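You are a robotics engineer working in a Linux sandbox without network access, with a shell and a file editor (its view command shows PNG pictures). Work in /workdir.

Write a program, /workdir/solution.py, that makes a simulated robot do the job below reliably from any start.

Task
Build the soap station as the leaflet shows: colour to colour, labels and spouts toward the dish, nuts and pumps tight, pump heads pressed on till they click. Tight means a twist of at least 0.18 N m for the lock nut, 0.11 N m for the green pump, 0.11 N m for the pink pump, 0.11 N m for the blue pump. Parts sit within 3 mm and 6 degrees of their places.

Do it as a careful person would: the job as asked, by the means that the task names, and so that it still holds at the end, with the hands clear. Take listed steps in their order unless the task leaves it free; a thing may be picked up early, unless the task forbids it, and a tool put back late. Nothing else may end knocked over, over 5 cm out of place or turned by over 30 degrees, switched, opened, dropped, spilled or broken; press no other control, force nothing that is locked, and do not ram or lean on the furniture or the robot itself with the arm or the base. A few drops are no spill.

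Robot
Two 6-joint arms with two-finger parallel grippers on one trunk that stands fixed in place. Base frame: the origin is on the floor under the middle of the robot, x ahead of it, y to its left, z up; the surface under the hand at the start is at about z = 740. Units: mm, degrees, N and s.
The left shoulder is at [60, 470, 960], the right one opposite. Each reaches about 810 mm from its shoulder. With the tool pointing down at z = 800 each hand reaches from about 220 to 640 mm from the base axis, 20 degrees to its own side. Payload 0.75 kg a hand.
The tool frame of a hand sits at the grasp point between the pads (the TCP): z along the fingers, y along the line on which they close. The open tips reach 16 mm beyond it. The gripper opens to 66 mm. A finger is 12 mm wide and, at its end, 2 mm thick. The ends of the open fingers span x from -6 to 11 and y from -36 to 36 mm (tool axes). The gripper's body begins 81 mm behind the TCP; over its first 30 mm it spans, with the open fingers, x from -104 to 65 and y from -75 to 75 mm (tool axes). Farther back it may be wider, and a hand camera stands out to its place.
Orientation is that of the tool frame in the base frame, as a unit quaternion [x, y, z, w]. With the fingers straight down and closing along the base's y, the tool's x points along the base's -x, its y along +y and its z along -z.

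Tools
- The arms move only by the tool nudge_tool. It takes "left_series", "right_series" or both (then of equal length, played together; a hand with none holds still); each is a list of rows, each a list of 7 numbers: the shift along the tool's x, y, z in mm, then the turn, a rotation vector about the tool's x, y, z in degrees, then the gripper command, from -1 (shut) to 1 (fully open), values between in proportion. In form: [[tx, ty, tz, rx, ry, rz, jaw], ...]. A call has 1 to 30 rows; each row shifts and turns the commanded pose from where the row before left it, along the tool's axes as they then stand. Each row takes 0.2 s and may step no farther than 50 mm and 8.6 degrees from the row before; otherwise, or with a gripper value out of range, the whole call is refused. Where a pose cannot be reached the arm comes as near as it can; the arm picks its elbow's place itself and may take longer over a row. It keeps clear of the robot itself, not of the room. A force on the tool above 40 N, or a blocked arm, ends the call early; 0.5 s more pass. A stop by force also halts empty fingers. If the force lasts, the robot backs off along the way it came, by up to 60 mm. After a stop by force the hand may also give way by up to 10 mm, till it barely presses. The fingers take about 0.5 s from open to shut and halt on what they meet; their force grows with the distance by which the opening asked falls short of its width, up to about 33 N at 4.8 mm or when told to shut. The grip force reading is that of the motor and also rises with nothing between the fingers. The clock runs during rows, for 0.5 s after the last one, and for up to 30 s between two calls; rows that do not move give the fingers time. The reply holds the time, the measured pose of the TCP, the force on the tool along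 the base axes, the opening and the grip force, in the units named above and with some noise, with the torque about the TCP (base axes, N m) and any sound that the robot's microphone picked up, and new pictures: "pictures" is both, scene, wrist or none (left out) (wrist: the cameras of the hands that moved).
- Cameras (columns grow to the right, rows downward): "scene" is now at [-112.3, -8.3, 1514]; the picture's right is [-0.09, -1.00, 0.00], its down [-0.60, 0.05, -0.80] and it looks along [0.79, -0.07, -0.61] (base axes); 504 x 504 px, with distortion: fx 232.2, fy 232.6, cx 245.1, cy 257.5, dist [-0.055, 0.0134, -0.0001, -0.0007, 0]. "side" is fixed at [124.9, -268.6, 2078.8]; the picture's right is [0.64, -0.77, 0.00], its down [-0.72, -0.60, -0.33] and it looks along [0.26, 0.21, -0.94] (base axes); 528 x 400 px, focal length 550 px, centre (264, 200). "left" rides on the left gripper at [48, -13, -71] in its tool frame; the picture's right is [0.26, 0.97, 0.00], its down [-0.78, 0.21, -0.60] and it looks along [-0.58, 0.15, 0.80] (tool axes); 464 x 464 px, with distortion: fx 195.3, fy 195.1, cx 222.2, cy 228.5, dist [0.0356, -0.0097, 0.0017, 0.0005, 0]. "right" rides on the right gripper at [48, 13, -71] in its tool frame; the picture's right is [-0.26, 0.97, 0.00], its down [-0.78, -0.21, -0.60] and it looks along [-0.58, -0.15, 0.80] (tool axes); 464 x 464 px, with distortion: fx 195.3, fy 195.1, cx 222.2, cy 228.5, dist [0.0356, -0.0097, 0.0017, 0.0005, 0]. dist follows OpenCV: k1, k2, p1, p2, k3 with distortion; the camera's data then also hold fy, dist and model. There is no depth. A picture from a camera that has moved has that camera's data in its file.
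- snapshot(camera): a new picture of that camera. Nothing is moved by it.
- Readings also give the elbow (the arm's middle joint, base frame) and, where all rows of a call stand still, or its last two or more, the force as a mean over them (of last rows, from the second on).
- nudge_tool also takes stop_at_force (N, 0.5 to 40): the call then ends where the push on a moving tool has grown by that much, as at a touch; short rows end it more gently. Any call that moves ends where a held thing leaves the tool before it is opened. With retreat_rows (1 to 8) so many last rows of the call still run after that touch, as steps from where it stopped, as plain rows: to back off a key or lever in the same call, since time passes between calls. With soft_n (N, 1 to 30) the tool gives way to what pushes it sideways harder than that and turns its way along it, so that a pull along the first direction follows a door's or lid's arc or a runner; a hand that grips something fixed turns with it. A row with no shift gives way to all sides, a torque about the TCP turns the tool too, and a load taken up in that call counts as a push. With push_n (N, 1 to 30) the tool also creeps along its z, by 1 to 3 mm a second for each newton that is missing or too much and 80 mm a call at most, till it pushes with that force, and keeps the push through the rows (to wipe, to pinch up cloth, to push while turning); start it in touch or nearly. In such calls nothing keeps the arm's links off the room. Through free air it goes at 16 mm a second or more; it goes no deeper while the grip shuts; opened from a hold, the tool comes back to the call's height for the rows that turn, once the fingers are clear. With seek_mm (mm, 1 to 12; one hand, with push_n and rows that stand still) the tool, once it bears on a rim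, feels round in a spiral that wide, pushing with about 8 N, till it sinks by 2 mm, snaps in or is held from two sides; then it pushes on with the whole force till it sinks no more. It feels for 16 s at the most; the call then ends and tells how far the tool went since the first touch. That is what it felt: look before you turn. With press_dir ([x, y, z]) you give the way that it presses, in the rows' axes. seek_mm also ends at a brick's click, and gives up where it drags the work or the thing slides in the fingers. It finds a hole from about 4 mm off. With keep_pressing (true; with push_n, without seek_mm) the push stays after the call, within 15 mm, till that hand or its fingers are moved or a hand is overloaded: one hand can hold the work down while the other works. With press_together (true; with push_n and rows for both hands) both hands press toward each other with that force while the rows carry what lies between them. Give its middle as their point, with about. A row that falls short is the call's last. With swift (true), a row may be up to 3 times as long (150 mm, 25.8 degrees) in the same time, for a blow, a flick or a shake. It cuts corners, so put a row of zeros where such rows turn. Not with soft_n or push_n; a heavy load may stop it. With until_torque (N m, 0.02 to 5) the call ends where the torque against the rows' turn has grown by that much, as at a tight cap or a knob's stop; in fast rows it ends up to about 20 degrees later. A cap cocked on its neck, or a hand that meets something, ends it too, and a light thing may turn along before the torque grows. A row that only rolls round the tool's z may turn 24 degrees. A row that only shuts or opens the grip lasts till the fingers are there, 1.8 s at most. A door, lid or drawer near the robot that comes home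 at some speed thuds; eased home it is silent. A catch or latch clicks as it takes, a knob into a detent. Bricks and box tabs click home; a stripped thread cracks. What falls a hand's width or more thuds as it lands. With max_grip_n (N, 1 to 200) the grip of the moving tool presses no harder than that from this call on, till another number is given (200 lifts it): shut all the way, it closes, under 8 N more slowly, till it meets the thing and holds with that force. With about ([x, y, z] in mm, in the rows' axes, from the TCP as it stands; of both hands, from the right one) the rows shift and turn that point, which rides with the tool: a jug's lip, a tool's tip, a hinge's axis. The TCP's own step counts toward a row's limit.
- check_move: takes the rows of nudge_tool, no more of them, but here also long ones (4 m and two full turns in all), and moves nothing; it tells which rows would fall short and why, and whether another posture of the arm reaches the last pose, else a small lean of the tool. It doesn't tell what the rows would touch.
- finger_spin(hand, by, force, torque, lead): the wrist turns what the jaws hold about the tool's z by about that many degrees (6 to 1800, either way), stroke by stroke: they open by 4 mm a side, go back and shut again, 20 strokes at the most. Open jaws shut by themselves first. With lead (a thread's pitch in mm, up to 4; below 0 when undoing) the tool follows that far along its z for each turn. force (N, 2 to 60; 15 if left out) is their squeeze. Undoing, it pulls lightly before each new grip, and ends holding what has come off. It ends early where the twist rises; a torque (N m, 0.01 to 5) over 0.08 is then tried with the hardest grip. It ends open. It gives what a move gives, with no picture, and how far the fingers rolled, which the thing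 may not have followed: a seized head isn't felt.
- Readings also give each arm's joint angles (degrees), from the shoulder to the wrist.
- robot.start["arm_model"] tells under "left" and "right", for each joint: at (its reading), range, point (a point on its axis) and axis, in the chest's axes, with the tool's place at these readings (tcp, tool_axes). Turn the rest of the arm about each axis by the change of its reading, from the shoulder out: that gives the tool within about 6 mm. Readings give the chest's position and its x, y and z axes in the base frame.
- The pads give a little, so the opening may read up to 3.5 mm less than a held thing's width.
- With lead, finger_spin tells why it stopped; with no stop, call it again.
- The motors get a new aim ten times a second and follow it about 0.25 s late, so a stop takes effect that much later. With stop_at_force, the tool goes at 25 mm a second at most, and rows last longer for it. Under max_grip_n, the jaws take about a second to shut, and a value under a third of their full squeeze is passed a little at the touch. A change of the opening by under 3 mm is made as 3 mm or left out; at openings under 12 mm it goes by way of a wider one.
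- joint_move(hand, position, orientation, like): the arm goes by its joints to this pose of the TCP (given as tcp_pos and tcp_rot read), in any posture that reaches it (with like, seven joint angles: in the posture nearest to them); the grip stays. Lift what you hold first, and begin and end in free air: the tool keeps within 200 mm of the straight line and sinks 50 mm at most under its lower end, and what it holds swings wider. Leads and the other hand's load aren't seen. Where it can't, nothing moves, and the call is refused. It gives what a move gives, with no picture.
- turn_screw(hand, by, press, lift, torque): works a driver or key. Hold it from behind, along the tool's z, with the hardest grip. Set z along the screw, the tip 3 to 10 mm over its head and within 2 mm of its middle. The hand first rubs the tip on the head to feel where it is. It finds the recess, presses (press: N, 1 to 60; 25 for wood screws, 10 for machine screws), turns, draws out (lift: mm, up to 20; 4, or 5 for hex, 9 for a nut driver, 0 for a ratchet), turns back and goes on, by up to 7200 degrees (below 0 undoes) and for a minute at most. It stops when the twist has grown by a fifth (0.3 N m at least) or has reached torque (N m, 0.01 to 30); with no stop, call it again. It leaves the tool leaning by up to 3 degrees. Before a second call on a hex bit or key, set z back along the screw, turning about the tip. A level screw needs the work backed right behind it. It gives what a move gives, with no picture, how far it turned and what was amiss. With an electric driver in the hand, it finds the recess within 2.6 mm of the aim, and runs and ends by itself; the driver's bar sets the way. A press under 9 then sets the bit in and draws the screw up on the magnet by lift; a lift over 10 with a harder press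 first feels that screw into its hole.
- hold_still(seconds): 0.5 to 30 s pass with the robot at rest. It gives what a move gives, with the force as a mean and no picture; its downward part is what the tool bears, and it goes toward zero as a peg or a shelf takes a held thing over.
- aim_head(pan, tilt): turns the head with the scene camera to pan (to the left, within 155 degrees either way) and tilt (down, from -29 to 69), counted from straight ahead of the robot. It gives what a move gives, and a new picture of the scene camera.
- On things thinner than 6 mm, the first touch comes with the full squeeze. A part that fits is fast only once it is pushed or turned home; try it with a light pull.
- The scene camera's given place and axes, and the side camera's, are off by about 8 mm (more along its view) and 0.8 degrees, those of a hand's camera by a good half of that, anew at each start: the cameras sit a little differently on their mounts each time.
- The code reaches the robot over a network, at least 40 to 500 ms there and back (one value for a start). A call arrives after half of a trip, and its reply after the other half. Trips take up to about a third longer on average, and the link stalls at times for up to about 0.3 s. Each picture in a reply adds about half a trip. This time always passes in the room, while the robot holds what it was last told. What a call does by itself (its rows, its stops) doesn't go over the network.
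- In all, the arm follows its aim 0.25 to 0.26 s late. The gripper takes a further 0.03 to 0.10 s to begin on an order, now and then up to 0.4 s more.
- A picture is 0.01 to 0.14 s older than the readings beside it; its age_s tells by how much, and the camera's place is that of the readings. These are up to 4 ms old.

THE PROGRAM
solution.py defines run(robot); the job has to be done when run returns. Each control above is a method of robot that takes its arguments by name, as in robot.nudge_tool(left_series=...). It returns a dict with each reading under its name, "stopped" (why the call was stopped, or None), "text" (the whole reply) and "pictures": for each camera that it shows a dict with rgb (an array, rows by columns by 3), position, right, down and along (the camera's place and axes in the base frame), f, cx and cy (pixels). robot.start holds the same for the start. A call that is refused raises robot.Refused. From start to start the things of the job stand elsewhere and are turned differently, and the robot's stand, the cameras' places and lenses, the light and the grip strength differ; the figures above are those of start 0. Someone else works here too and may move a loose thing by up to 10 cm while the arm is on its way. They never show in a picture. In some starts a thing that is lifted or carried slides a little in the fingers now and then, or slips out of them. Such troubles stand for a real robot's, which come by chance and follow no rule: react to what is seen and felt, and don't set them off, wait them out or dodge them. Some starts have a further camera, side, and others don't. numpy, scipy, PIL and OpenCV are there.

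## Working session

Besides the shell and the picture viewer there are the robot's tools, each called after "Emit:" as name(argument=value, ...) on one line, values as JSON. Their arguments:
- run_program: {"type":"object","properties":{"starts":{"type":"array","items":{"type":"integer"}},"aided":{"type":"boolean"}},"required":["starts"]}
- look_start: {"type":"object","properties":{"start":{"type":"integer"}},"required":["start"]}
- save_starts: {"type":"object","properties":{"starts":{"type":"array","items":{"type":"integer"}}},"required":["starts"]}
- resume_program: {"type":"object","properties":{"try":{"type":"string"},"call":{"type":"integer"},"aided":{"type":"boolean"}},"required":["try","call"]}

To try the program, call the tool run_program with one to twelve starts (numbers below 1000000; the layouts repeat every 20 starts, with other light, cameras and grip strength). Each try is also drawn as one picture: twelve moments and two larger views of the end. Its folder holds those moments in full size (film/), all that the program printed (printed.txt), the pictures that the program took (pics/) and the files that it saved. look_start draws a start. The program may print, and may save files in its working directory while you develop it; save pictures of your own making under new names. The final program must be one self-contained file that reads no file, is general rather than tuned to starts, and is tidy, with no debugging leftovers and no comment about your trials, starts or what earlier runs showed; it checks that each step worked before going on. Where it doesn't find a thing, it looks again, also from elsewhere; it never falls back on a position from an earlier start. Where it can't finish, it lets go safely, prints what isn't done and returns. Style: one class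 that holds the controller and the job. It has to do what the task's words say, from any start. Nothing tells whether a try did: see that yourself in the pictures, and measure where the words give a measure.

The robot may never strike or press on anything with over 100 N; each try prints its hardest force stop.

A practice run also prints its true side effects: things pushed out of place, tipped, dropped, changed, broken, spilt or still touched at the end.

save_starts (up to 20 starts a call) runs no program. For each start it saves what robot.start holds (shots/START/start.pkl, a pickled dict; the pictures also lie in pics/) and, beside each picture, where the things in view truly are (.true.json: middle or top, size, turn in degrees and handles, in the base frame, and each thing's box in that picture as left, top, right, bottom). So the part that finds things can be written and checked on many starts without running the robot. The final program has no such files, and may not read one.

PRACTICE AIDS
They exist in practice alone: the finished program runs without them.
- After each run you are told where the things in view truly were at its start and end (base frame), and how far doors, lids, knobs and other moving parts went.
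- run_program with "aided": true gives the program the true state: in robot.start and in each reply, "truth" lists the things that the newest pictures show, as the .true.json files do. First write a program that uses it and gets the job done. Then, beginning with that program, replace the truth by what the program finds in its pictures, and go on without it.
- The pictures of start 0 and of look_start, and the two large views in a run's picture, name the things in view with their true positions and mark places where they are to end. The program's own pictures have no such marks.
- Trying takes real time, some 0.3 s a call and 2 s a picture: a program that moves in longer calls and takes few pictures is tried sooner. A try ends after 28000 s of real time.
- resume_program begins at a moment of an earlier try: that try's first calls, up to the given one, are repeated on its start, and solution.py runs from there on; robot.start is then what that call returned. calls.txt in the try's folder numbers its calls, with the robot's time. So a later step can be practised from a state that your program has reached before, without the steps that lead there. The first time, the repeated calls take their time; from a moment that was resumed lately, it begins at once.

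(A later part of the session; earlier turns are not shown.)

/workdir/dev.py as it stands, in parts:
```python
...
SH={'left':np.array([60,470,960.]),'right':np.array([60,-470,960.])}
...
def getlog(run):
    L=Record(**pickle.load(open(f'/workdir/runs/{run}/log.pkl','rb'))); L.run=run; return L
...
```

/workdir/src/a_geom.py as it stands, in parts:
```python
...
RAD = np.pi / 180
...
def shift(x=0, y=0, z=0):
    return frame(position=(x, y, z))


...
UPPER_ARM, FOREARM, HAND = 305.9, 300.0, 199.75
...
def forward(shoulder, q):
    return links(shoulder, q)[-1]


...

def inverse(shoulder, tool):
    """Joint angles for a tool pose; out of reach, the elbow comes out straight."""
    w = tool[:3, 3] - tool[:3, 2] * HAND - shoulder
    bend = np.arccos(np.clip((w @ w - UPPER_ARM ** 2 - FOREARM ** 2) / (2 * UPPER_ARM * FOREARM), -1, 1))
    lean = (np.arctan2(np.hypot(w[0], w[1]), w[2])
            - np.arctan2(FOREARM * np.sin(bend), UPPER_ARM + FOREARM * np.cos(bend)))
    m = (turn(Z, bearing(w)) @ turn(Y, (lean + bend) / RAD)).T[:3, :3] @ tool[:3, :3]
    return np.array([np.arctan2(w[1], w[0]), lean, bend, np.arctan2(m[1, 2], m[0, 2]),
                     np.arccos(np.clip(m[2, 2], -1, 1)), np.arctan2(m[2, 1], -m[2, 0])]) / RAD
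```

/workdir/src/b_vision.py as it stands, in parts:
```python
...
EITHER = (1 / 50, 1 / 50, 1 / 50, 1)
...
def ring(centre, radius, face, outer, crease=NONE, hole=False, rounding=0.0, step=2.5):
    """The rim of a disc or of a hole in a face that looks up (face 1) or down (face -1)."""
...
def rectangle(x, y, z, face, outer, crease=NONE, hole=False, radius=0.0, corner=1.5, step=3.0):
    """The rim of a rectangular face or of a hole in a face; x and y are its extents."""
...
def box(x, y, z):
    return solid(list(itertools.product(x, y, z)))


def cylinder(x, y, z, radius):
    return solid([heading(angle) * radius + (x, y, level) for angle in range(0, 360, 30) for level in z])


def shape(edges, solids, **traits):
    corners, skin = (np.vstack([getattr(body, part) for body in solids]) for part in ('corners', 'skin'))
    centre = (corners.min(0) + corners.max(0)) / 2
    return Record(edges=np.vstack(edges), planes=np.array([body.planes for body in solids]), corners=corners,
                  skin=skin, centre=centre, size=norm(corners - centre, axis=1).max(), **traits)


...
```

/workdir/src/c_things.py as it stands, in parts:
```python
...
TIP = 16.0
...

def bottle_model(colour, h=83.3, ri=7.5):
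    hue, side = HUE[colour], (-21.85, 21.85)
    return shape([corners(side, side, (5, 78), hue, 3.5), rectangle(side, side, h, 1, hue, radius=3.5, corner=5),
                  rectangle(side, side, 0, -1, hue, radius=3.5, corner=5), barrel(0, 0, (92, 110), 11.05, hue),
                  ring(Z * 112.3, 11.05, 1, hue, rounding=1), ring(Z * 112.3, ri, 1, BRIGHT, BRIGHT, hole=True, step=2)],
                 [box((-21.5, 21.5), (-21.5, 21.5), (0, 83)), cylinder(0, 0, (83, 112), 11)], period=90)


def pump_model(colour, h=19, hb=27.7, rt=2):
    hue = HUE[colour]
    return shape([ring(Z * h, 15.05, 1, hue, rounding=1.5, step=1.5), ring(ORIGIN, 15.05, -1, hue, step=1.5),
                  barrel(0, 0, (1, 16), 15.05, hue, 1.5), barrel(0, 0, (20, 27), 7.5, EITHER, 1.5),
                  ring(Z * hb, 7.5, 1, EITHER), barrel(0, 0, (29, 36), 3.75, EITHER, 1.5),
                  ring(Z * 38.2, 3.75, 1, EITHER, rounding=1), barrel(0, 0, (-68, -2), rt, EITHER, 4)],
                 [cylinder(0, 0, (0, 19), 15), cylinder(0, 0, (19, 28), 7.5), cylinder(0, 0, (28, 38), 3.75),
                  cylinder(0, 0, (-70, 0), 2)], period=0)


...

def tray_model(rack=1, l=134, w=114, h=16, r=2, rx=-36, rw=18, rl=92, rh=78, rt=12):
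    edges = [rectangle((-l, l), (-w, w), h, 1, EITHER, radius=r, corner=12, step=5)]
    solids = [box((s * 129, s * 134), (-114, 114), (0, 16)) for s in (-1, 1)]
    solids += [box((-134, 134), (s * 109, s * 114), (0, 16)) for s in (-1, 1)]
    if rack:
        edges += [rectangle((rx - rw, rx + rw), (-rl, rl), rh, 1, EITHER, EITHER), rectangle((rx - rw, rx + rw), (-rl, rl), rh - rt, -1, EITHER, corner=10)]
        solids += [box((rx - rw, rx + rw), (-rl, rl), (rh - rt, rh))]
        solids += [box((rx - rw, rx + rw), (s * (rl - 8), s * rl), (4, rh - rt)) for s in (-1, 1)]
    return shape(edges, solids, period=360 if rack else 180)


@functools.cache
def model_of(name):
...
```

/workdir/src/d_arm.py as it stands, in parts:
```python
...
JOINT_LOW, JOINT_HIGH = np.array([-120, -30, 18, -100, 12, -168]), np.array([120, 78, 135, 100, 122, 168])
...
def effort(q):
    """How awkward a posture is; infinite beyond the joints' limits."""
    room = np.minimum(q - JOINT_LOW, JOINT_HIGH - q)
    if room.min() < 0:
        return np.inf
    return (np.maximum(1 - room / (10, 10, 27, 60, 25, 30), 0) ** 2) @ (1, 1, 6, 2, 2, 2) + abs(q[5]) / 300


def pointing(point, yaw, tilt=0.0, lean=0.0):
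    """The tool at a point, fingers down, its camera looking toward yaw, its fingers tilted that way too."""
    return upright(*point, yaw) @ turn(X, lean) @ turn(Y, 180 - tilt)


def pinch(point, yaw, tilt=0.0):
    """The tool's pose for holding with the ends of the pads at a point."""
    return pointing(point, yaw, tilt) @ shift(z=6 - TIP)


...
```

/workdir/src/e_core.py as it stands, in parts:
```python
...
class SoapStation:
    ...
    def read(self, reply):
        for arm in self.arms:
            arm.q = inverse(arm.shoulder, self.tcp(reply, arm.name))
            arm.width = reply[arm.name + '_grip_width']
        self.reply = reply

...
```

```bash
cd /workdir && cat src/d_arm.py src/e_core.py
```

```text
# ---------------------------------------------------------------- what an arm can do

JOINT_LOW, JOINT_HIGH = np.array([-120, -30, 18, -100, 12, -168]), np.array([120, 78, 135, 100, 122, 168])
STIFFNESS = np.array([43, 265, 227, 10.4, 37, 10.4]) * 1000 * RAD * RAD  # N mm of work per square degree
ARM_ERRORS = (0.6, 0.4, 0.4, 2.2, 2.2, 2.2, 4, 4, 5, 0.5, 0.5, 0.5, 5, 5, 6, 0.3, 0.3, 0.3)  # joints, camera, shoulder
FINGERS = {side: finger_model(side) for side in (-1, 1)}
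PALM = shape([np.zeros((0, 21))], [box((-104, 65), (-75, 75), (-200, -81)), box((35, 70), (-35, 35), (-85, -60))])
FOREARM_BODY = shape([np.zeros((0, 21))], [cylinder(0, 0, (-FOREARM, 30), 42)])


def sag(q):
    """How far the joints come to rest beyond their aims under the arm's weight."""
    return np.array([0, 0.45 + 1.2 * np.sin(q[1] * RAD), 0.55, 0, 0, 0])


def friction(q):
    """How far an aim has to lead before its joint moves."""
    return np.array([0.26, 0.4 + 0.5 * np.sin(q[1] * RAD), 0.42, 0.1, 0.13, 0.25])


def effort(q):
    """How awkward a posture is; infinite beyond the joints' limits."""
    room = np.minimum(q - JOINT_LOW, JOINT_HIGH - q)
    if room.min() < 0:
        return np.inf
    return (np.maximum(1 - room / (10, 10, 27, 60, 25, 30), 0) ** 2) @ (1, 1, 6, 2, 2, 2) + abs(q[5]) / 300


def pointing(point, yaw, tilt=0.0, lean=0.0):
    """The tool at a point, fingers down, its camera looking toward yaw, its fingers tilted that way too."""
    return upright(*point, yaw) @ turn(X, lean) @ turn(Y, 180 - tilt)


def pinch(point, yaw, tilt=0.0):
    """The tool's pose for holding with the ends of the pads at a point."""
    return pointing(point, yaw, tilt) @ shift(z=6 - TIP)


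def fingers_at(width):
    return [(model, shift(y=side * width / 2)) for side, model in FINGERS.items()]


def blend(a, b, share):
    return a @ twist(untwist(inv(a) @ b) * share)


def eased(steps):
    """The shares of a way after each row, with a gentle start and end."""
    sizes = np.r_[0.4, np.ones(max(int(np.ceil(steps - 0.8)), 0)), 0.4] if steps > 0.4 else np.ones(1)
    return np.cumsum(sizes) / sizes.sum()


def gap_to(points, bodies, limit):
    """The least distance, up to limit, between points and bodies, given as (model, pose)."""
    for model, pose in bodies:
        ends = place(pose, model.corners)
        near = points[points[:, 2] > ends[:, 2].min() - limit]
        near = near[((near > ends.min(0) - limit) & (near < ends.max(0) + limit)).all(1)]
        if len(near):
            limit = min(limit, distances(model.planes, place(inv(pose), near)).min())
        if limit < 0:
            break
    return limit
class Trouble(Exception):
    """A step did not work."""


class SoapStation:
    """Keeps an estimate of the arms' errors and of where the things are, moves the arms, and does the job."""

    # ------------------------------------------------------------ the estimate

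    def __init__(self, robot):
        self.robot, self.things, self.views = robot, {}, []
        self.cov = np.zeros((0, 0))
        self.jitter = self.reserve(np.zeros(6))
        self.arms = [self.make_arm(name, side) for name, side in (('left', 1), ('right', -1))]
        self.read(robot.start)
        for arm in self.arms:
            arm.aim = arm.q - sag(arm.q)

    def reserve(self, sigmas):
        """Makes room in the covariance for further unknowns, and tells their indices."""
        first = len(self.cov)
        self.cov = np.pad(self.cov, (0, len(sigmas)))
        self.cov[first:, first:] = np.diag(np.square(sigmas))
        return np.arange(first, len(self.cov))

    def make_arm(self, name, side):
        start = self.robot.start
        shoulder = np.array([60.0, 470.0 * side, 0]) + start['chest position']
        sigmas = np.array(ARM_ERRORS)
        if side > 0:
            sigmas[[12, 13, 17]] = 0  # the left shoulder fixes the frame in which things are told
        return Record(name=name, side=side, shoulder=shoulder, base=shift(*shoulder), offset=np.zeros(6),
                      mount=inv(self.tcp(start, name)) @ make_view(start['pictures'][name]).pose,
                      slot=self.reserve(sigmas), lead=np.zeros(6), jaw=1.0, held=None)

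    def add_thing(self, name, model, pose, sigmas):
        if name not in self.things:
            self.things[name] = Record(name=name, model=model, slot=self.reserve(np.zeros(6)), faces=np.zeros(4))
        self.assume(self.things[name], None, pose, sigmas)
        return self.things[name]

    def assume(self, thing, parent, pose, sigmas):
        """Starts afresh on where a thing is: at this pose, in the frame of a parent thing, a hand or the base."""
        thing.parent, thing.pose = parent, pose
        self.renew(thing.slot, sigmas)

    def renew(self, slot, sigmas):
        self.cov[slot, :] = self.cov[:, slot] = 0
        self.cov[slot, slot] = np.square(sigmas)

    def loosen(self, slot, sigmas):
        self.cov[slot, slot] += np.square(sigmas)

    def pose_of(self, item):
        """The true pose of a thing or of an arm's tool."""
        if item is None:
            return np.eye(4)
        if hasattr(item, 'shoulder'):
            return self.tool_at(item, item.q)
        return self.pose_of(item.parent) @ item.pose

    @staticmethod
    def tool_at(arm, q):
        return arm.base @ forward(ORIGIN, q + arm.offset)

    @staticmethod
    def joints_for(arm, tool):
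        return inverse(ORIGIN, inv(arm.base) @ tool) - arm.offset

    def dependence(self, item):
        """The small motions of a thing or tool, in the base frame, that a unit of each unknown makes."""
        if item is None:
            return np.zeros((6, len(self.cov)))
        if hasattr(item, 'shoulder'):
            h = self.dependence(None)
            h[:, item.slot[:6]] = adjoint(item.base) @ jacobian(ORIGIN, item.q + item.offset)
            h[:, item.slot[12:]] = adjoint(item.base)
            h[:, self.jitter] = adjoint(self.pose_of(item))
        else:
            h = self.dependence(item.parent)
            h[:, item.slot] = adjoint(self.pose_of(item))
        return h

    def measure(self, view, model, pose, dependence, least, behind=()):
        """Fits a model, expected at pose, to a hand's picture, and if that is convincing corrects the estimate."""
        arm = view.arm
        camera = self.pose_of(arm) @ arm.mount
        h = dependence - self.dependence(arm)
        h[:, arm.slot[6:12]] -= adjoint(camera)
        h = adjoint(inv(pose)) @ h
        expected, cov = inv(camera) @ pose, h @ self.cov @ h.T + spread((0.15,) * 6)
        fit = fit_pose(view, model, expected, cov, [(other, inv(camera) @ at) for other, at in behind])
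        fit.good = fit.share >= least and fit.count >= 14 and fit.off < 6
        if fit.good:
            away = untwist(inv(expected) @ fit.pose)
            gain = self.cov @ h.T @ inv(np.eye(6) + fit.info @ (cov + spread((0.02 * norm(away),) * 6)))
            self.correct(gain @ (fit.info @ away + fit.pull))
            self.cov -= gain @ fit.info @ h @ self.cov
            self.cov = (self.cov + self.cov.T) / 2
        return fit

    def correct(self, change):
        for arm in self.arms:
            arm.offset = arm.offset + change[arm.slot[:6]]
            arm.mount = arm.mount @ twist(change[arm.slot[6:12]])
            arm.base = arm.base @ twist(change[arm.slot[12:]])
        for thing in self.things.values():
            thing.pose = thing.pose @ twist(change[thing.slot])

    def see(self, view, thing, least=0.5):
        """Measures a thing in the newest picture."""
        behind = [(other.model, self.pose_of(other)) for other in self.things.values() if other is not thing]
        return self.measure(view, thing.model, self.pose_of(thing), self.dependence(thing), least, behind)

    def see_fingers(self, view):
        """Measures where the camera sits on the hand, from the outline of the empty fingers."""
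        arm, bare = view.arm, Record(**{**vars(view), 'covered': 0 * view.covered})
        parts = fingers_at(arm.width)
        edges = [np.c_[place(pose, model.edges[:, :3]), model.edges[:, 3:]] for model, pose in parts]
        both = shape(edges, [box((0, 1), (0, 1), (100, 101))])
        fit = self.measure(bare, both, self.pose_of(arm), self.dependence(arm), 0.6)
        self.cover(view)
        return fit

    def cover(self, view):
        """Marks the part of a hand's picture that its fingers hide."""
        height, width = view.covered.shape
        uv = np.stack(np.meshgrid(np.arange(1.5, width, 4), np.arange(1.5, height, 4)), -1)
        ends, mask = 150 * rays(view, uv), False
        for model, pose in fingers_at(view.arm.width):
            camera = inv(pose) @ view.arm.mount
            mask = mask | hidden(model.planes, place(camera, ends), camera[:3, 3], 1.5)
        view.covered = cv2.resize(mask.reshape(uv.shape[:2]).astype(np.float32), (width, height))

    # ------------------------------------------------------------ moving

    @staticmethod
    def tcp(reply, name):
        return frame(Rotation.from_quat(reply[name + '_tcp_rot']).as_matrix(), reply[name + '_tcp_pos'])

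    def read(self, reply):
        for arm in self.arms:
            arm.q = inverse(arm.shoulder, self.tcp(reply, arm.name))
            arm.width = reply[arm.name + '_grip_width']
        self.reply = reply

    def play(self, arm, aims, look=False, **options):
        """Sends the arm's aim through these joint angles, one a row, and returns a picture if asked to look."""
        rows, at = [], forward(ORIGIN, arm.aim)
        for aim in [*aims, aims[-1]]:
            goal = forward(ORIGIN, aim)
            step = untwist(inv(at) @ goal)
            count = int(max(norm(step[:3]) / 49, norm(step[3:]) / 8.5)) + 1
            for left in range(count, 0, -1):
                step = untwist(inv(at) @ goal) / left
                rows.append([*map(float, step), arm.jaw])
                at = at @ twist(step)
        arm.aim = aims[-1]
        for first in range(0, len(rows), 30):
            pictures = {'pictures': 'wrist'} if look and first + 30 >= len(rows) else {}
            self.read(self.robot.nudge_tool(**{arm.name + '_series': rows[first:first + 30]}, **pictures, **options))
            if self.reply['stopped']:
                arm.aim, arm.lead = arm.q - sag(arm.q), np.zeros(6)
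                raise Trouble(f'the {arm.name} arm was stopped: {self.reply["stopped"]}')
        if not look:
            return None
        view = make_view(self.reply['pictures'][arm.name])
        view.arm, view.q = arm, arm.q
        self.cover(view)
        self.renew(self.jitter, (0.2, 0.2, 0.2, 0.08, 0.08, 0.08))
        self.loosen(arm.slot[:6], 0.015)
        return view

    def follow(self, arm, path, look=False, push=None, **options):
        """Moves through joint angles, each aim leading its joint by the friction. With push (N), it expects contact."""
        aims, aim, last, moved = [], arm.aim, arm.q, np.zeros(6, bool)
        for q in path:
            moving = np.abs(q - last) > 0.04
            last = np.where(moving, q, last)
            arm.lead = np.where(moving, np.sign(q - (path[len(aims) - 1] if aims else arm.q)), arm.lead)
            moved |= moving
            aim = np.where(moved, last - sag(q) + arm.lead * friction(q), aim)
            aims.append(aim)
        if push is not None:
            strain = self.strain(arm, path[-1], push)
            aims += [aim + strain * share for share in eased(norm(push) / 3)]
        view = self.play(arm, aims, look, **options)
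        if push is None:
            rest, band = arm.q - sag(arm.q), friction(arm.q)
            arm.aim = np.where(moved, 0.3 * arm.aim + 0.7 * (rest + arm.lead * band), np.clip(arm.aim, rest - band, rest + band))
        return view

    def strain(self, arm, q, force):
        """The lead of the aims that makes the tool push with this force."""
        motion = adjoint(inv(shift(*self.tool_at(arm, q)[:3, 3])) @ arm.base) @ jacobian(ORIGIN, q + arm.offset)
        return motion[:3].T @ force / STIFFNESS

    def line(self, arm, start, goal, pace=25.0):
        """The joint angles along a straight way, at pace mm a row."""
        step = untwist(inv(start) @ goal)
        shares = eased(max(norm(step[:3]) / pace, norm(step[3:]) / min(7, pace / 2)))
        return [self.joints_for(arm, start @ twist(step * share)) for share in shares]

    def swing(self, arm, start, goal, pace):
        """The joint angles along an even way between two postures."""
        tools = [forward(ORIGIN, start + (goal - start) * share) for share in np.linspace(0, 1, 7)]
        steps = np.array([untwist(inv(a) @ b) for a, b in zip(tools, tools[1:])])
        rows = 6 * max(norm(steps[:, :3], axis=1).max() / pace, norm(steps[:, 3:], axis=1).max() / 8)
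        return [start + (goal - start) * share for share in eased(rows)]

    def slide(self, arm, goal, pace=25.0, **options):
        return self.follow(arm, self.line(arm, self.pose_of(arm), goal, pace), **options)

    def look(self, arm):
        return self.play(arm, [arm.aim], look=True)

    def set_jaws(self, arm, width, look=False, **options):
        arm.jaw = float(np.clip(width / 33 - 1, -1, 1))
        return self.play(arm, [arm.aim], look, **options)

    # ------------------------------------------------------------ keeping clear

    def obstacles(self, *but):
        return np.vstack([place(self.pose_of(thing), thing.model.skin) for thing in self.things.values()
                          if all(thing is not other for other in but)] + [np.zeros((0, 3))])

    def clearance(self, arm, q, points, width, load=None, limit=20.0):
        """The least distance, up to limit, of hand, forearm and load (model, pose in the hand) from points and table."""
        frames = [arm.base @ link for link in links(ORIGIN, q + arm.offset)]
        bodies = [(model, frames[6] @ pose) for model, pose in fingers_at(width) + [(PALM, np.eye(4))] + ([load] if load else [])]
        lowest = min(place(pose, model.corners)[:, 2].min() for model, pose in bodies)
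        return gap_to(points, bodies + [(FOREARM_BODY, frames[3])], min(limit, lowest - TABLE))

    def raised(self, arm, q, level):
        """A posture with the tool as at q but no lower than level, drawn toward the shoulder as far as need be."""
        tool = self.tool_at(arm, q)
        tool[2, 3] = max(tool[2, 3], level)
        inward = unit((arm.shoulder - tool[:3, 3]) * (1, 1, 0))
        for pull in range(0, 200, 10):
            above = self.joints_for(arm, shift(*inward * pull) @ tool)
            if above[2] > min(q[2], 32) - 0.1:
                break
        above[5] = q[5] + wrap(above[5] - q[5])
        return np.clip(above, np.minimum(q, JOINT_LOW), np.maximum(q, JOINT_HIGH))

    def travel(self, arm, goal, look=False, margin=14.0):
        """Goes to a tool pose in free air, by the lowest way that keeps clear of everything."""
        end = self.joints_for(arm, goal)
        load = (arm.held.model, arm.held.pose) if arm.held else None
        points, width = self.obstacles(arm.held), arm.width if arm.held else max(arm.width, 33 * (arm.jaw + 1))
        ends = [(self.tool_at(arm, q)[:3, 3], self.clearance(arm, q, points, width, load)) for q in (arm.q, end)]

        def spare(q):
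            at = self.tool_at(arm, q)[:3, 3]
            needed = min(margin, *(gap - 1.5 + 0.15 * norm(at - point) for point, gap in ends))
            return self.clearance(arm, q, points, width, load, margin) - needed

        best = None
        for level in (0, 800, 830, 860, 890, 920, 950, 980, 1010, 1050):
            stops = [arm.q, self.raised(arm, arm.q, level), self.raised(arm, end, level), end]
            legs = [(a, b) for a, b in zip(stops, stops[1:]) if np.abs(a - b).max() > 0.05] or [(arm.q, end)]
            least = min(spare(q) for a, b in legs for q in self.swing(arm, a, b, 14))
            if best is None or least > best[0]:
                best = least, legs
            if least >= 0:
                break
        if best[0] < -margin / 2:
            raise Trouble(f'the {arm.name} arm has no clear way')
        path = [q for a, b in best[1] for q in self.swing(arm, a, b, 30 if arm.held else 44)]
        return self.follow(arm, path, look)

    def park(self, arm):
        self.travel(arm, pointing(arm.shoulder + (250, 40 * arm.side, 70), 0))

    def viewpoint(self, arm, target, distance, yaw, tilt, lean=0.0):
        """The tool pose from which the hand's camera shows a point in the free part of its picture."""
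        tool = pointing(ORIGIN, yaw, tilt, lean)
        return shift(*target - place(tool, arm.mount[:3, 3] + distance * unit((-0.33, 0.08 * arm.side, 0.94)))) @ tool
```

```bash
cd /workdir && cat build.py dev_tail.py dev.py x1.py fake.py tools.py
```

```text
"""build.py final | build.py EXP.py [RUN CALL]"""
import sys,glob,pickle,zlib,base64
src='\n\n'.join(open(f).read() if not open(f).read().startswith('    ') else '\0'+open(f).read() for f in sorted(glob.glob('/workdir/src/[a-z]_*.py'))).replace('\n\n\0','\n')
if sys.argv[1]!='final':
    state=''
    if len(sys.argv)>2:
        state=base64.b64encode(zlib.compress(pickle.load(open(f'runs/{sys.argv[2]}/log.pkl','rb'))['states'][int(sys.argv[3])])).decode()
    src+=open('/workdir/dev_tail.py').read()+'\n\nSTATE = %r\n\n'%state+open(sys.argv[1]).read()
compile(src,'solution.py','exec'); open('/workdir/solution.py','w').write(src); print(len(src.split('\n')),'lines')


# ======================================================================== development harness
import pickle, time, traceback, base64, zlib
np.set_printoptions(precision=2, suppress=True, linewidth=200)
NAMES = {'soap station stand': 'stand', 'drip dish': 'dish', 'drip grid': 'grid', 'lock bar': 'bar', 'pump bottle tray': 'left tray',
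         'soap stand tray': 'right tray', 'soap station leaflet': 'leaflet', 'lock nut': 'nut'}
for _c in COLOURS:
    NAMES.update({_c + ' pump bottle': _c + ' bottle', _c + ' pump': _c + ' pump', _c + ' pump head': _c + ' head'})
LOG = Record(calls=[], fits=[], lines=[], shots=0, t=0.0, states={}, truth={}, quiet=True)


def note(*words):
    LOG.lines.append('%3d %6.1f ' % (len(LOG.calls), LOG.t) + ' '.join(str(w) for w in words))
    if not LOG.quiet:
        print(LOG.lines[-1])


class Logged:
    def __init__(self, robot):
        self.robot, self.Refused, self.start = robot, robot.Refused, robot.start
        LOG.start = {k: v for k, v in robot.start.items()}

    def __getattr__(self, name):
        def call(**args):
            try:
                r = getattr(self.robot, name)(**args)
            except self.Refused as e:
                LOG.calls.append((name, args, str(e))); note('REFUSED', name, e); raise
            light = {k: v for k, v in r.items() if k != 'pictures'}
            light['pictures'] = {c: {**{k: v for k, v in p.items() if k != 'rgb'}, 'sum': int(np.asarray(p['rgb']).sum())} for c, p in r.get('pictures', {}).items()}
            LOG.calls.append((name, args, light)); LOG.t = r.get('time_s', LOG.t)
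            if r.get('stopped'): note('STOPPED', name, r['stopped'])
            known = ('time_s', 'left_', 'right_', 'chest', 'head pan', 'left joints', 'right joints', 'truth', 'text', 'pictures', 'stopped')
            extra = {k: v for k, v in r.items() if not k.startswith(known)}
            if extra: note(name, extra)
            return r
        return call


def true_pose(t):
    name = NAMES[t['name']]
    pose = upright(*t['centre'][:2], t['foot_top_z'][0], t['yaw'])
    if name.endswith('pump'): pose = pose @ shift(z=70)
    if name.endswith('head'): pose = pose @ shift(y=21.5)
    if name.endswith('tray'): pose = pose @ turn(Z, 90)
    return pose


class Dev(SoapStation):
    def measure(self, view, model, pose, dependence, least, behind=()):
        cam = self.pose_of(view.arm) @ view.arm.mount
        name = next((n for n, t in self.things.items() if t.model is model and np.allclose(self.pose_of(t), pose)), 'fingers')
        fit = super().measure(view, model, pose, dependence, least, behind)
        d = untwist(inv(inv(cam) @ pose) @ fit.pose)
        LOG.fits.append(dict(call=len(LOG.calls), name=name, arm=view.arm.name, expected=inv(cam) @ pose, pose=fit.pose, good=fit.good, cov=fit.cov,
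                             width=view.arm.width, mount=view.arm.mount, cam=self.pose_of(view.arm) @ view.arm.mount, q=view.arm.q, share=fit.share,
                             world={n: self.pose_of(t) for n, t in self.things.items()}))
        if fit.count or fit.share: note('   fit', name, 'ok ' if fit.good else 'BAD', 'share %.2f n %d off %.1f' % (fit.share, fit.count, fit.off), d.round(1))
        return fit

    def checkpoint(self, label):
        state = {k: v for k, v in vars(self).items() if k not in ('robot', 'views', 'reply')}
        models = {n: t.model for n, t in self.things.items()}
        for t in self.things.values(): t.model = None
        LOG.states[len(LOG.calls)] = pickle.dumps(state)
        for n, t in self.things.items(): t.model = models[n]
        note('=====', label)

    def restore(self, blob):
        vars(self).update(pickle.loads(blob))
        for n, t in self.things.items(): t.model = model_of(n)

    def from_truth(self):
        truth = {}
        for t in self.robot.start['truth']: truth[NAMES[t['name']] + (' %d' % (1 + ('nut 1' in truth)) if t['name'] == 'lock nut' else '')] = true_pose(t)
        if 'right tray' not in truth: truth['right tray'] = truth['dish'] @ shift(50, -75, -4)
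        for n, pose in truth.items():
            if n != 'leaflet': self.add_thing(n, model_of(n), pose, (1.5, 1.5, .3, .1, .1, 1.5))


def run(robot):
    job = Dev(Logged(robot)); t0 = time.process_time()
    try:
        if STATE: job.restore(zlib.decompress(base64.b64decode(STATE)))
        experiment(job)
    except Exception:
        note(traceback.format_exc()); print(traceback.format_exc()[-700:])
    note('cpu %.0f' % (time.process_time() - t0))
    if LOG.quiet:
        pickle.dump(vars(LOG), open('log.pkl', 'wb')); open('trace.txt', 'w').write('\n'.join(LOG.lines) + '\n')
    return job
import glob
for _f in sorted(glob.glob('/workdir/src/[a-z]_*.py')): exec(compile(open(_f).read(),_f,'exec'))
import pickle, json, time
from tools import load, truth, save, sheet, zoom, pic
np.set_printoptions(precision=2,suppress=True,linewidth=200)
SH={'left':np.array([60,470,960.]),'right':np.array([60,-470,960.])}
def tcp(r,h): return frame(Rotation.from_quat(r[h+'_tcp_rot']).as_matrix(),r[h+'_tcp_pos'])
def draw(view,items,k=3,crop=True,behind=(),size=None):
    S=[project_edges(view,m,p,behind) for m,p in items]; S=[s for s in S if s is not None]
    im=cv2.resize(view.rgb.clip(0,255).astype('uint8'),None,fx=k,fy=k,interpolation=cv2.INTER_CUBIC)
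    for s in S:
        o,pl=find_edges(view,s,2)
        for (u,v),a,b in zip(s.uv,o,pl):
            cv2.circle(im,(int((u+.5)*k),int((v+.5)*k)),1,(0,255,255) if b>.2 and abs(a)<1 else (255,0,0),-1)
    if crop and S:
        uv=np.vstack([s.uv for s in S]); c=(uv.min(0)+uv.max(0))/2; r=(uv.max(0)-uv.min(0)).max()/2+12
        im=cv2.getRectSubPix(im,(int(2*r*k),int(2*r*k)),tuple(float(x) for x in (c*k).round()))
    if size: im=cv2.resize(im,(size,size),interpolation=cv2.INTER_AREA if im.shape[0]>size else cv2.INTER_CUBIC)
    return im
def darkmask(view):
    m=(blurred(view,1).max(2)<62).astype('uint8'); m=cv2.morphologyEx(m,cv2.MORPH_OPEN,np.ones((7,7)))
    view.covered=cv2.dilate(m,np.ones((9,9))).astype('float32')
from scipy.optimize import least_squares
from scipy.spatial import cKDTree
import inspect
def refine_dims(fn,names,obs,rounds=3,fixed={},bias=True):
    """obs: list of [view,pose,cov,behind]; poses are refitted (prior: the given pose), dims updated"""
    g={k:p.default for k,p in inspect.signature(fn).parameters.items()}; g.update(fixed)
    for it in range(rounds):
        M=fn(**g); Ms=[fn(**{**g,k:g[k]+.002}) for k in names]
        n=len(names)+1; H=np.eye(n)*.05; b=np.zeros(n); rms=[]
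        if not bias: H[-1,-1]=1e9
        for v,T,cov,beh in obs:
            f=fit_pose(v,M,T,cov,beh,search=False); s=project_edges(v,M,f.pose,beh)
            if s is None: continue
            o,pl=find_edges(v,s,2.5); w=2*s.weight*pl/(1+(o/.9)**2)**2
            A=np.einsum('ni,nij->nj',s.normal,s.motion); B=[]
            for m in Ms:
                P=visible_edges(m,inv(f.pose)[:3,3])[0]; d,i=cKDTree(P).query(s.points)
                B.append(np.where(d<.02,np.einsum('nj,nj->n',A[:,:3],P[i]-s.points)/.002,0))
            B=np.array(B+[(s.cue[:,3]==0)*np.sign(s.cue[:,:3].sum(1).round(3))]).T
            Pi=inv(cov+1e-8*np.eye(6)); away=untwist(inv(T)@f.pose)
            Haa=inv((A.T*w)@A+Pi); Hab=(A.T*w)@B
            H+=(B.T*w)@B-Hab.T@Haa@Hab; b+=B.T@(w*o)-Hab.T@Haa@(A.T@(w*o)-Pi@away); rms.append(np.sqrt((w*o*o).sum()/w.sum()))
        d=np.linalg.solve(H,b); sd=np.sqrt(np.diag(inv(H)))
        for k,x in zip(names,d): g[k]+=x
        print(' '.join('%s=%.2f(%.2f)'%(k,g[k],e) for k,e in zip(names,sd)),'bias %.2f'%d[-1],'rms %.2f'%np.mean(rms))
    return g
def getlog(run):
    L=Record(**pickle.load(open(f'/workdir/runs/{run}/log.pkl','rb'))); L.run=run; return L
def picture(L,call,cam):
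    p=dict(L.calls[call-1][2]['pictures'][cam]); k=sum(1 for c in L.calls[call:] if isinstance(c[2],dict) and cam in c[2]['pictures']); f=sorted(glob.glob(f'/workdir/runs/{L.run}/pics/*_{cam}.png'))[-1-k]
    p['rgb']=cv2.imread(f)[...,::-1]; assert p['rgb'].sum()==p['sum'],f
    return p
def fitview(L,f):
    v=make_view(picture(L,f['call'],f['arm'])); v.arm=Record(width=f['width'],mount=f['mount']); SoapStation.cover(None,v); v.pose=f['cam']; return v
def others(f,name):
    return [(model_of(n),inv(f['cam'])@p) for n,p in f['world'].items() if n!=name]
def show(run,calls,name='a',cols=3,k=1.4,only=None):
    L=getlog(run); ims=[]
    for c in calls:
        F=[f for f in L.fits if f['call']==c]
        if not F:
            cam=list(L.calls[c-1][2]['pictures'])[0]; ims.append(cv2.resize(picture(L,c,cam)['rgb'].copy(),(int(464*k),)*2)); continue
        v=fitview(L,F[-1]); im=cv2.resize(v.rgb.clip(0,255).astype('uint8'),None,fx=k,fy=k,interpolation=cv2.INTER_CUBIC)
        for f in {f['name']:f for f in F}.values():
            if f['name']=='fingers' or only is not None and f['name'] not in only: continue
            s=project_edges(v,model_of(f['name']),f['pose'],others(f,f['name']))
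            if s is None: continue
            o,pl=find_edges(v,s,2)
            for (u,w),a,b in zip(s.uv,o,pl): cv2.circle(im,(int((u+.5)*k),int((w+.5)*k)),1 if k>1.3 else 0,((0,255,255) if f['good'] else (255,255,0)) if b>.2 and abs(a)<1 else (255,0,0),-1)
        cv2.drawContours(im,cv2.findContours(cv2.resize((v.covered>.5).astype('uint8'),im.shape[:2]),0,1)[0],-1,(160,120,0),1)
        ims.append(im)
    sheet(name,ims,cols,1,True,calls)

exec(compile(open('/workdir/dev_tail.py').read(),'dev_tail.py','exec'))
def offline(run,cls=None):
    L=getlog(run); job=(cls or Dev)(Record(start=L.start)); return L,job
def views_of(L,job,first=0,last=9999):
    for i,(n,a,r) in enumerate(L.calls):
        if not isinstance(r,dict) or not first<=i+1<=last or 'time_s' not in r: continue
        job.read(r)
        for arm in job.arms:
            if arm.name in r['pictures']:
                v=make_view(picture(L,i+1,arm.name)); v.arm=arm; v.q=arm.q; v.call=i+1; v.width=arm.width; job.cover(v)
                job.renew(job.jitter,(.2,.2,.2,.08,.08,.08)); job.loosen(arm.slot[:6],.015); yield v
def experiment(s):
    s.from_truth(); T=s.things; rng=np.random.default_rng(0)
    x=T['left tray'].pose[0,3]
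    wall=shape([np.zeros((0,21))],[box((0,4),(-400,500),(0,270))]); 
    for a in s.arms:
        s.follow(a,s.swing(a,a.q,s.joints_for(a,pointing(a.shoulder+(250,40*a.side,70),0)),44))
    extra=place(shift(x+225,0,TABLE),wall.skin); base=s.obstacles
    s.obstacles=lambda *b: np.vstack([base(*b),extra])
    for a in s.arms:
        def visit(target,dist,n,margin,tilts=(-10,35)):
            pts=s.obstacles(); Q=[]
            for k in range(400):
                yaw=bearing(target-a.shoulder)+rng.uniform(-160,160)
                q=s.joints_for(a,s.viewpoint(a,target,rng.uniform(*dist),yaw,rng.uniform(*tilts),rng.uniform(-18,18)))
                if effort(q)<2 and s.clearance(a,q,pts,66,None,margin)>=margin: Q.append(q)
                if len(Q)==n: break
            Q.sort(key=lambda q:q[5]*(1 if a.q[5]<0 else -1))
            for q in Q:
                v=s.travel(a,s.tool_at(a,q),look=True)
                if margin>30: s.see_fingers(v)
                for t in T.values():
                    if t.name=='stand' or (margin<30 and norm(s.pose_of(t)[:2,3]-target[:2])<130):
                        if t.name=='stand': s.see(v,t,.6)
                        else: s.see(v,t,2)
            note(a.name,a.offset,untwist(a.base)-np.r_[a.shoulder,0,0,0],a.mount[:3,3])
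        visit(T['stand'].pose[:3,3]+(0,0,20),(250,340),8,40)
        for n in (('pink bottle','green bottle','green pump','pink head') if a.side>0 else ('dish','grid','bar','nut 2')):
            visit(place(T[n].pose,T[n].model.centre+(0,0,30*('bottle' in n or 'pump' in n))),(120,190),4,14,(-15,45))
        s.park(a)
"""a kinematic stand-in for smoke tests: python fake.py LAYOUT"""
import sys,time,numpy as np
from tools import load,truth
G={'__name__':'sol'}; exec(compile(open('solution.py').read(),'solution.py','exec'),G); globals().update(G)
class Fake:
    class Refused(Exception): pass
    def __init__(s,n):
        s.start=load(n); s.start['truth']=truth(n); s.r=dict(s.start); s.sh={h:np.array([60,470*k,0])+s.start['chest position'] for h,k in (('left',1),('right',-1))}
        s.q={h:inverse(s.sh[h],SoapStation.tcp(s.start,h)) for h in s.sh}; s.cmd={h:forward(s.sh[h],s.q[h]-sag(s.q[h])) for h in s.sh}
    def nudge_tool(s,pictures=None,**a):
        r=dict(s.r); r['pictures']={}
        for h in s.sh:
            rows=a.get(h+'_series',[]); assert len(rows)<=30
            for row in rows:
                assert norm(row[:3])<=50 and norm(row[3:6])<=8.6
                s.cmd[h]=s.cmd[h]@twist(np.array(row[:6])); c=inverse(s.sh[h],s.cmd[h]); c=c+sag(c); s.q[h]=np.clip(s.q[h],c-friction(c),c+friction(c)); r['time_s']+=.2
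            T=forward(s.sh[h],s.q[h]); r[h+'_tcp_pos']=T[:3,3]; r[h+'_tcp_rot']=Rotation.from_matrix(T[:3,:3]).as_quat()
            if rows: r[h+'_grip_width']=33*(rows[-1][6]+1)
            if rows and pictures: r['pictures'][h]={**s.start['pictures'][h],'rgb':s.start['pictures'][h]['rgb']*0}
        r['time_s']+=.8; r.pop('arm_model',None); s.r=r; return r
LOG.quiet=False; run(Fake(int(sys.argv[1])))
import pickle, json, glob, numpy as np, cv2
def load(s): return pickle.load(open(f'/workdir/shots/{s}/start.pkl','rb'))
def truth(s):
    T={}
    for f in sorted(glob.glob(f'/workdir/shots/{s}/pics/*.true.json')):
        for t in json.load(open(f))['things']:
            k=(t['name'],tuple(t['centre']))
            T[k]=t
    return list(T.values())
def save(name,rgb,k=1):
    im=cv2.resize(rgb,None,fx=k,fy=k,interpolation=cv2.INTER_CUBIC) if k!=1 else rgb
    cv2.imwrite('/workdir/v/'+name+'.png',im[...,::-1] if im.ndim==3 else im)
def rays(p,uv):
    uv=np.asarray(uv,float).reshape(-1,1,2)
    K=np.array([[p['f'],0,p['cx']],[0,p.get('fy',p['f']),p['cy']],[0,0,1]])
    n=cv2.undistortPoints(uv,K,np.asarray(p.get('dist',np.zeros(5)),float)).reshape(-1,2)
    return n[:,:1]*p['right']+n[:,1:]*p['down']+p['along']
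def onz(p,uv,z):
    r=rays(p,uv); return p['position']+r*((z-p['position'][2])/r[:,2:])
def sheet(name,l,cols=3,k=1.4,flip=True,labels=None):
    o=[]
    for i,im in enumerate(l):
        im=np.ascontiguousarray(im[::-1,::-1] if flip else im).copy()
        cv2.putText(im,str(labels[i] if labels is not None else i),(5,20),0,0.6,(255,255,0),2); o.append(im)
    while len(o)%cols: o.append(o[0]*0)
    save(name,np.vstack([np.hstack(o[i:i+cols]) for i in range(0,len(o),cols)]),k)
def zoom(name,rgb,x0,y0,x1,y1,k=5,grid=20,ret=False):
    c=cv2.resize(rgb[y0:y1,x0:x1],None,fx=k,fy=k,interpolation=cv2.INTER_CUBIC)
    if grid:
      for x in range((x0//grid+1)*grid,x1,grid):
        X=int((x-x0+.5)*k); cv2.line(c,(X,0),(X,8),(255,255,0)); cv2.putText(c,str(x),(X-12,20),0,.4,(255,255,0))
      for y in range((y0//grid+1)*grid,y1,grid):
        Y=int((y-y0+.5)*k); cv2.line(c,(0,Y),(8,Y),(255,255,0)); cv2.putText(c,str(y),(10,Y+4),0,.4,(255,255,0))
    if ret: return c
    save(name,c)
def pic(r): return list(r['pictures'].values())[0]
```

```bash
cd /workdir && cat t4.py t5.py t7.py t8.py; ls runs; ls runs/008_start4; ls v | head -50; cat shots/0/pics/000_scene.true.json | head -c 2500
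```

```text
from dev import *
out={}
for run in ('008_start12','008_start4','008_start10'):
    L,job=offline(run); job.from_truth(); V=[]; offs=[]
    job.renew(job.things['stand'].slot,(.3,.3,.1,.03,.03,.3))
    for a in job.arms: job.renew(a.slot,ARM_ERRORS)
    for v in views_of(L,job):
        g=v.call%4==0 and job.see_fingers(v); f=job.see(v,job.things['stand'],.6); V.append(v); offs.append(f.off)
    print(np.array(offs).round(1))
    for a in job.arms: print(run,a.name,a.offset,untwist(a.base)-np.r_[a.shoulder,0,0,0],a.mount[:3,3],np.sqrt(np.diag(job.cov))[a.slot[6:9]])
    for v in V: v.pose=job.tool_at(v.arm,v.q)@v.arm.mount; v.light=None; v.rgb=v.rgb.astype('uint8'); v.blurred={}; v.covered=v.covered>.5
    out[run]=(V,{n:job.pose_of(t) for n,t in job.things.items()})
pickle.dump(out,open('cal.pkl','wb'))
from dev import *
C=pickle.load(open('cal.pkl','rb'))
def prep(v,cover=True):
    w=Record(**vars(v)); w.rgb=v.rgb.astype('float32'); w.light=cv2.GaussianBlur((w.rgb/255)**GAMMA,(0,0),.6); w.covered=v.covered.astype('float32')*cover; w.blurred={}; return w
from t5 import *
def gather(names,maxd=230,z=.3):
    obs=[]
    for run,(V,W) in C.items():
        for n in names:
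            for v in V:
                T=inv(v.pose)@W[n]; c=place(T,model_of(n).centre)
                if norm(c)>maxd or c[2]<.6*norm(c): continue
                beh=[(model_of(o),inv(v.pose)@p) for o,p in W.items() if o!=n]
                s=project_edges(Record(**{**vars(v),'covered':v.covered.astype('float32')}),model_of(n),T,beh)
                if s is not None and len(s.uv)>30: obs.append((v,T,spread([.7,.7,z,.1,.1,.5]),beh))
    return obs
def do(fn,names,dims,fixed={},n=20,rounds=3,**k):
    obs=gather(names,**k); obs=obs[::len(obs)//n+1]; obs=[(prep(v),*o) for v,*o in obs]; print(names,len(obs))
    g=refine_dims(fn,dims,obs,rounds,fixed) if dims else fixed
    M=fn(**g); F=[fit_pose(v,M,T,c,b,search=False) for v,T,c,b in obs]; print('  share',np.array([f.share for f in F]))
    return [draw(v,[(M,f.pose)],4,True,b,300) for (v,T,c,b),f in zip(obs,F)][::max(1,len(obs)//6)][:6]
if __name__=='__main__':
    ims=do(dish_model,['dish'],['l','w','h','rb','t'])+do(grid_model,['grid'],['l','w','h'])+do(bar_model,['bar'],['l','w','h','rn','rs'])+do(nut_model,['nut 1','nut 2'],['r','h','c','cb'])
    sheet('a',ims,6,1)
from t7 import *
import dev
dev.hidden.__defaults__=(-1.8,)
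do(lambda h=83.3,ri=7.5:bottle_model('pink',h,ri),['pink bottle'],['h','ri'])
do(lambda h=19,hb=27.7,rt=2:pump_model('pink',h,hb,rt),['pink pump'],['h','hb','rt'])
dev.hidden.__defaults__=(-5,)
do(tray_model,['left tray'],['l','w','h','rx','rw','rl','rh','rt'],maxd=330,n=30,rounds=5)
V,W=C['008_start4']
ims=[]
for i in (9,13,17,21,25,27,33,37,45):
    v=prep(V[i]); im=draw(v,[(model_of(n),inv(v.pose)@W[n]) for n in ('left tray','right tray','nut 1')],2,False)
    ims.append(cv2.resize(im,(600,600),interpolation=cv2.INTER_AREA))
sheet('a',ims,3,1)
002_start19
003_start0
004_start12
005_start10
005_start24
005_start49
006_start34
006_start41
006_start9
007_start12
007_start24
008_start10
008_start12
008_start4
calls.txt
film
film.png
log.pkl
pics
printed.txt
solution.py
trace.txt
a.png
all.txt
b.png
c.png
d.png
f34.png
f41.png
f9.png
s14.png
s2.png
s20.png
s26.png
s32.png
s8.png
side0.png
side12.png
side18.png
side6.png
{"time_s": 0.0, "things": [{"name": "soap station stand", "centre": [522.0, 2.0, 800.0], "size": [240.0, 130.0, 119.0], "yaw": 177.0, "tilt": 0, "foot_top_z": [740.0, 859.0], "box": [214, 278, 249, 337]}, {"name": "drip dish", "centre": [488.0, -204.0, 752.0], "size": [150.0, 44.0, 16.0], "yaw": -4.0, "tilt": 0, "foot_top_z": [744.0, 760.0], "box": [275, 298, 291, 330]}, {"name": "drip grid", "centre": [484.0, -279.0, 754.0], "size": [142.0, 36.0, 21.0], "yaw": -4.0, "tilt": 0, "foot_top_z": [744.0, 765.0], "box": [293, 297, 310, 329]}, {"name": "lock bar", "centre": [529.0, -354.0, 760.0], "size": [238.0, 38.0, 8.0], "yaw": -4.0, "tilt": 0, "foot_top_z": [756.0, 764.0], "box": [304, 282, 328, 326]}, {"name": "green pump bottle", "centre": [562.0, 201.0, 800.0], "size": [44.0, 44.0, 112.0], "yaw": -90.0, "tilt": 0, "foot_top_z": [744.0, 856.0], "box": [176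, 287, 190, 311]}, {"name": "pink pump bottle", "centre": [562.0, 349.0, 800.0], "size": [44.0, 44.0, 112.0], "yaw": -90.0, "tilt": 0, "foot_top_z": [744.0, 856.0], "box": [139, 290, 156, 309]}, {"name": "blue pump bottle", "centre": [562.0, 275.0, 800.0], "size": [44.0, 44.0, 112.0], "yaw": -90.0, "tilt": 0, "foot_top_z": [744.0, 856.0], "box": [158, 288, 173, 307]}, {"name": "lock nut", "centre": [608.0, -217.0, 753.0], "size": [25.0, 25.0, 19.0], "yaw": -94.0, "tilt": 0, "foot_top_z": [744.0, 763.0]}, {"name": "lock nut", "centre": [603.0, -284.0, 753.0], "size": [25.0, 25.0, 19.0], "yaw": -94.0, "tilt": 0, "foot_top_z": [744.0, 763.0], "box": [292, 288, 298, 295]}, {"name": "green pump", "centre": [490.0, 275.0, 802.0], "size": [30.0, 30.0, 108.0], "yaw": -90.0, "tilt": 0, "foot_top_z": [748.0, 856.0], "box": [155, 303, 165, 322]}, {"name": "green pump head", "centre": [417.0, 200.0, 753.0], "size": [23.0, 66.0, 18.0], "yaw": -25.0, "tilt": 0, "foot_top_z": [744.0, 762.0], "box": [172, 330, 188, 338]}, {"name": "pink pump", "centre": [490.0, 201.0, 802.0], "size": [30.0, 30.0, 108.0], "yaw": -90.0, "tilt": 0, "foot_top_z": [748.0, 856.0], "box": [175, 302, 184, 321]}, {"name": "pink pump head", "centre": [417.0, 274.0, 753.0], "size": [23.0, 66.0, 18.0], "yaw": -25.0, "tilt": 0, "foot_top_z": [744.0, 762.0], "box": [153, 332, 168, 340]}, {"name": "blue pump", "centre": [490.0, 349.0, 802.0], "size": [30.0, 30.0, 108.0], "yaw": -90.0, "tilt": 0, "foot_top_z": [748.0, 856.0], "box": [136, 305, 147, 324]}, {"name": "blue pump head", "centre": [417.0, 348.0, 753.0], "size": [23.0, 66.0, 18.0], "yaw": -25.
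```

View /workdir/start0/pics/000_side.png

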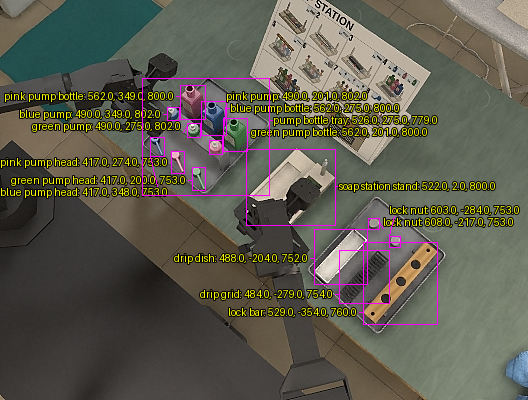

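```bash
cd /workdir && python - <<'E'
import re
p='src/c_things.py'; s=open(p).read()
s=s.replace("def bottle_model(colour, h=83.3, ri=7.5):","def bottle_model(colour):").replace("rectangle(side, side, h, 1,","rectangle(side, side, 83.05, 1,").replace("ring(Z * 112.3, ri,","ring(Z * 112.3, 7.5,")
s=s.replace("def pump_model(colour, h=19, hb=27.7, rt=2):","def pump_model(colour):").replace("ring(Z * h, 15.05","ring(Z * 18.4, 15.05").replace("ring(Z * hb, 7.5","ring(Z * 27.15, 7.5").replace("(-68, -2), rt,","(-68, -2), 2.5,")
s=s.replace("cylinder(0, 0, (0, 19), 15), cylinder(0, 0, (19, 28), 7.5), cylinder(0, 0, (28, 38), 3.75)","cylinder(0, 0, (0, 18.4), 15), cylinder(0, 0, (18, 27), 7.5), cylinder(0, 0, (27, 38), 3.75)").replace("(-70, 0), 2)]","(-70, 0), 2.5)]")
a=s.index("def tray_model"); b=s.index("@functools.cache")
s=s[:a]+'''def tray_model(rack):
    edges = [rectangle((-134.2, 134.2), (-114, 114), 14.3, 1, EITHER, radius=2, corner=12, step=5)]
    solids = [box((s * 129, s * 134), (-114, 114), (0, 14.5)) for s in (-1, 1)]
    solids += [box((-134, 134), (s * 109, s * 114), (0, 14.5)) for s in (-1, 1)]
    if rack:
        across, along = (-54.4, -18.4), (-97, 97)
        edges += [rectangle(across, along, 78, 1, EITHER, EITHER), rectangle(across, along, 64, -1, EITHER, corner=10)]
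        solids += [box(across, along, (64, 78))] + [box(across, (s * 89, s * 97), (4, 64)) for s in (-1, 1)]
    return shape(edges, solids, period=360 if rack else 180)


'''+s[b:]
open(p,'w').write(s)

p='src/a_geom.py'; s=open(p).read()
a=s.index("def inverse(")
s=s[:a]+'''def inverse(shoulder, tool):
    """Joint angles for one tool pose or an array of them; out of reach, the elbow comes out straight."""
    x, y, z = np.moveaxis(tool[..., :3, 3] - tool[..., :3, 2] * HAND - shoulder, -1, 0)
    bend = np.arccos(np.clip((x * x + y * y + z * z - UPPER_ARM ** 2 - FOREARM ** 2) / (2 * UPPER_ARM * FOREARM), -1, 1))
    lean = np.arctan2(np.hypot(x, y), z) - np.arctan2(FOREARM * np.sin(bend), UPPER_ARM + FOREARM * np.cos(bend))
    yaw = np.arctan2(y, x)
    (cy, sy), (cp, sp) = ((np.cos(a)[..., None], np.sin(a)[..., None]) for a in (yaw, lean + bend))
    u, v, w = np.moveaxis(tool[..., :3, :3], -2, 0)
    u, v = cy * u + sy * v, cy * v - sy * u
    u, w = cp * u - sp * w, cp * w + sp * u
    return np.stack([yaw, lean, bend, np.arctan2(v[..., 2], u[..., 2]),
                     np.arccos(np.clip(w[..., 2], -1, 1)), np.arctan2(w[..., 1], -w[..., 0])], -1) / RAD
'''
open(p,'w').write(s)

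p='src/d_arm.py'; s=open(p).read()
a=s.index("    room = np.minimum"); b=s.index("def pointing")
s=s[:a]+'''    room = np.minimum(q - JOINT_LOW, JOINT_HIGH - q)
    cost = (np.maximum(1 - room / (10, 10, 27, 60, 25, 30), 0) ** 2) @ (1, 1, 6, 2, 2, 2) + np.abs(q[..., 5]) / 300
    return np.where(room.min(-1) < 0, np.inf, cost)


'''+s[b:]
a=s.index("def pinch("); b=s.index("def fingers_at")
s=s[:a]+'''def pinch(point, yaw, tilt=0.0):
    """The tool's pose for holding with the ends of the pads, the fingertips reaching down to a point."""
    rise = 6 * np.cos(tilt * RAD) + 9.8 * max(np.sin(tilt * RAD), 0)
    return pointing(point + rise * Z, yaw, tilt) @ shift(z=6 - TIP)


'''+s[b:]
open(p,'w').write(s)
E
python - <<'E'
import sys; sys.path.insert(0,'/workdir')
from dev import *
q=np.array([[20,30,50,10,70,40.],[-50,10,90,-30,50,-140]])
T=np.array([forward(SH['left'],k) for k in q]); print(inverse(SH['left'],T),inverse(SH['left'],T[0]),effort(q),effort(q[0]))
L=getlog('008_start4'); print([k for k in L.calls[3][2]]); print(L.calls[3][2]['text'][:900])
print([ (t['name'],t['centre'],t['size'],t['yaw']) for t in L.start['truth'] if 'leaf' in t['name'] or 'tray' in t['name']])
E
```

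```text
[[  20.   30.   50.   10.   70.   40.]
 [ -50.   10.   90.  -30.   50. -140.]] [20. 30. 50. 10. 70. 40.] [0.13 0.48] 0.13333333333333333
['stopped', 'text', 'time_s', 'left_tcp_pos', 'left_tcp_rot', 'left_force', 'left_ft_torque', 'left_grip_width', 'left_grip_force', 'left_joint angles', 'left_elbow', 'right_tcp_pos', 'right_tcp_rot', 'right_force', 'right_ft_torque', 'right_grip_width', 'right_grip_force', 'right_joint angles', 'right_elbow', "left joints allow a turn about the tool's z of", 'chest position', 'chest axes', 'head pan, tilt', 'truth', 'pictures']
time_s: 11.9
left_tcp_pos: [448.9, 224.4, 985.9]
left_tcp_rot: [0.47, 0.872, -0.124, -0.062]
left_force: [-11.1, 4.6, -3.4]
left_ft_torque: [0.02, -0.15, -0.1]
left_grip_width: 66.1
left_grip_force: 0.0
left_joint angles: [26.3, 26.0, 0.0, 68.9, 13.9, 92.9, -30.7]
left_elbow: [226.0, 388.0, 1204.1]
right_tcp_pos: [309.6, -508.6, 1028.8]
right_tcp_rot: [-0.001, 1.0, -0.003, -0.001]
right_force: [5.8, 0.1, 2.2]
right_ft_torque: [-0.01, 0.07, -0.09]
right_grip_width: 66.1
right_grip_force: 0.1
right_joint angles: [-8.5, -19.7, 0.0, 116.2, -0.4, 83.6, -8.6]
right_elbow: [15.1, -463.0, 1262.9]
left joints allow a turn about the tool's z of: [140.0, -200.0]
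chest position: [0.1, -0.2, 960.0]
chest axes: [[1.0, 0.0, 0.0], [0.0, 1.0, 0.0], [0.0, 0.0, 1.0]]
head pan, tilt: [17.7, 52.5]
[('pump bottle tray', [426.0, 425.0, 779.0], [228.0, 268.0, 78.0], -90.0)]
```

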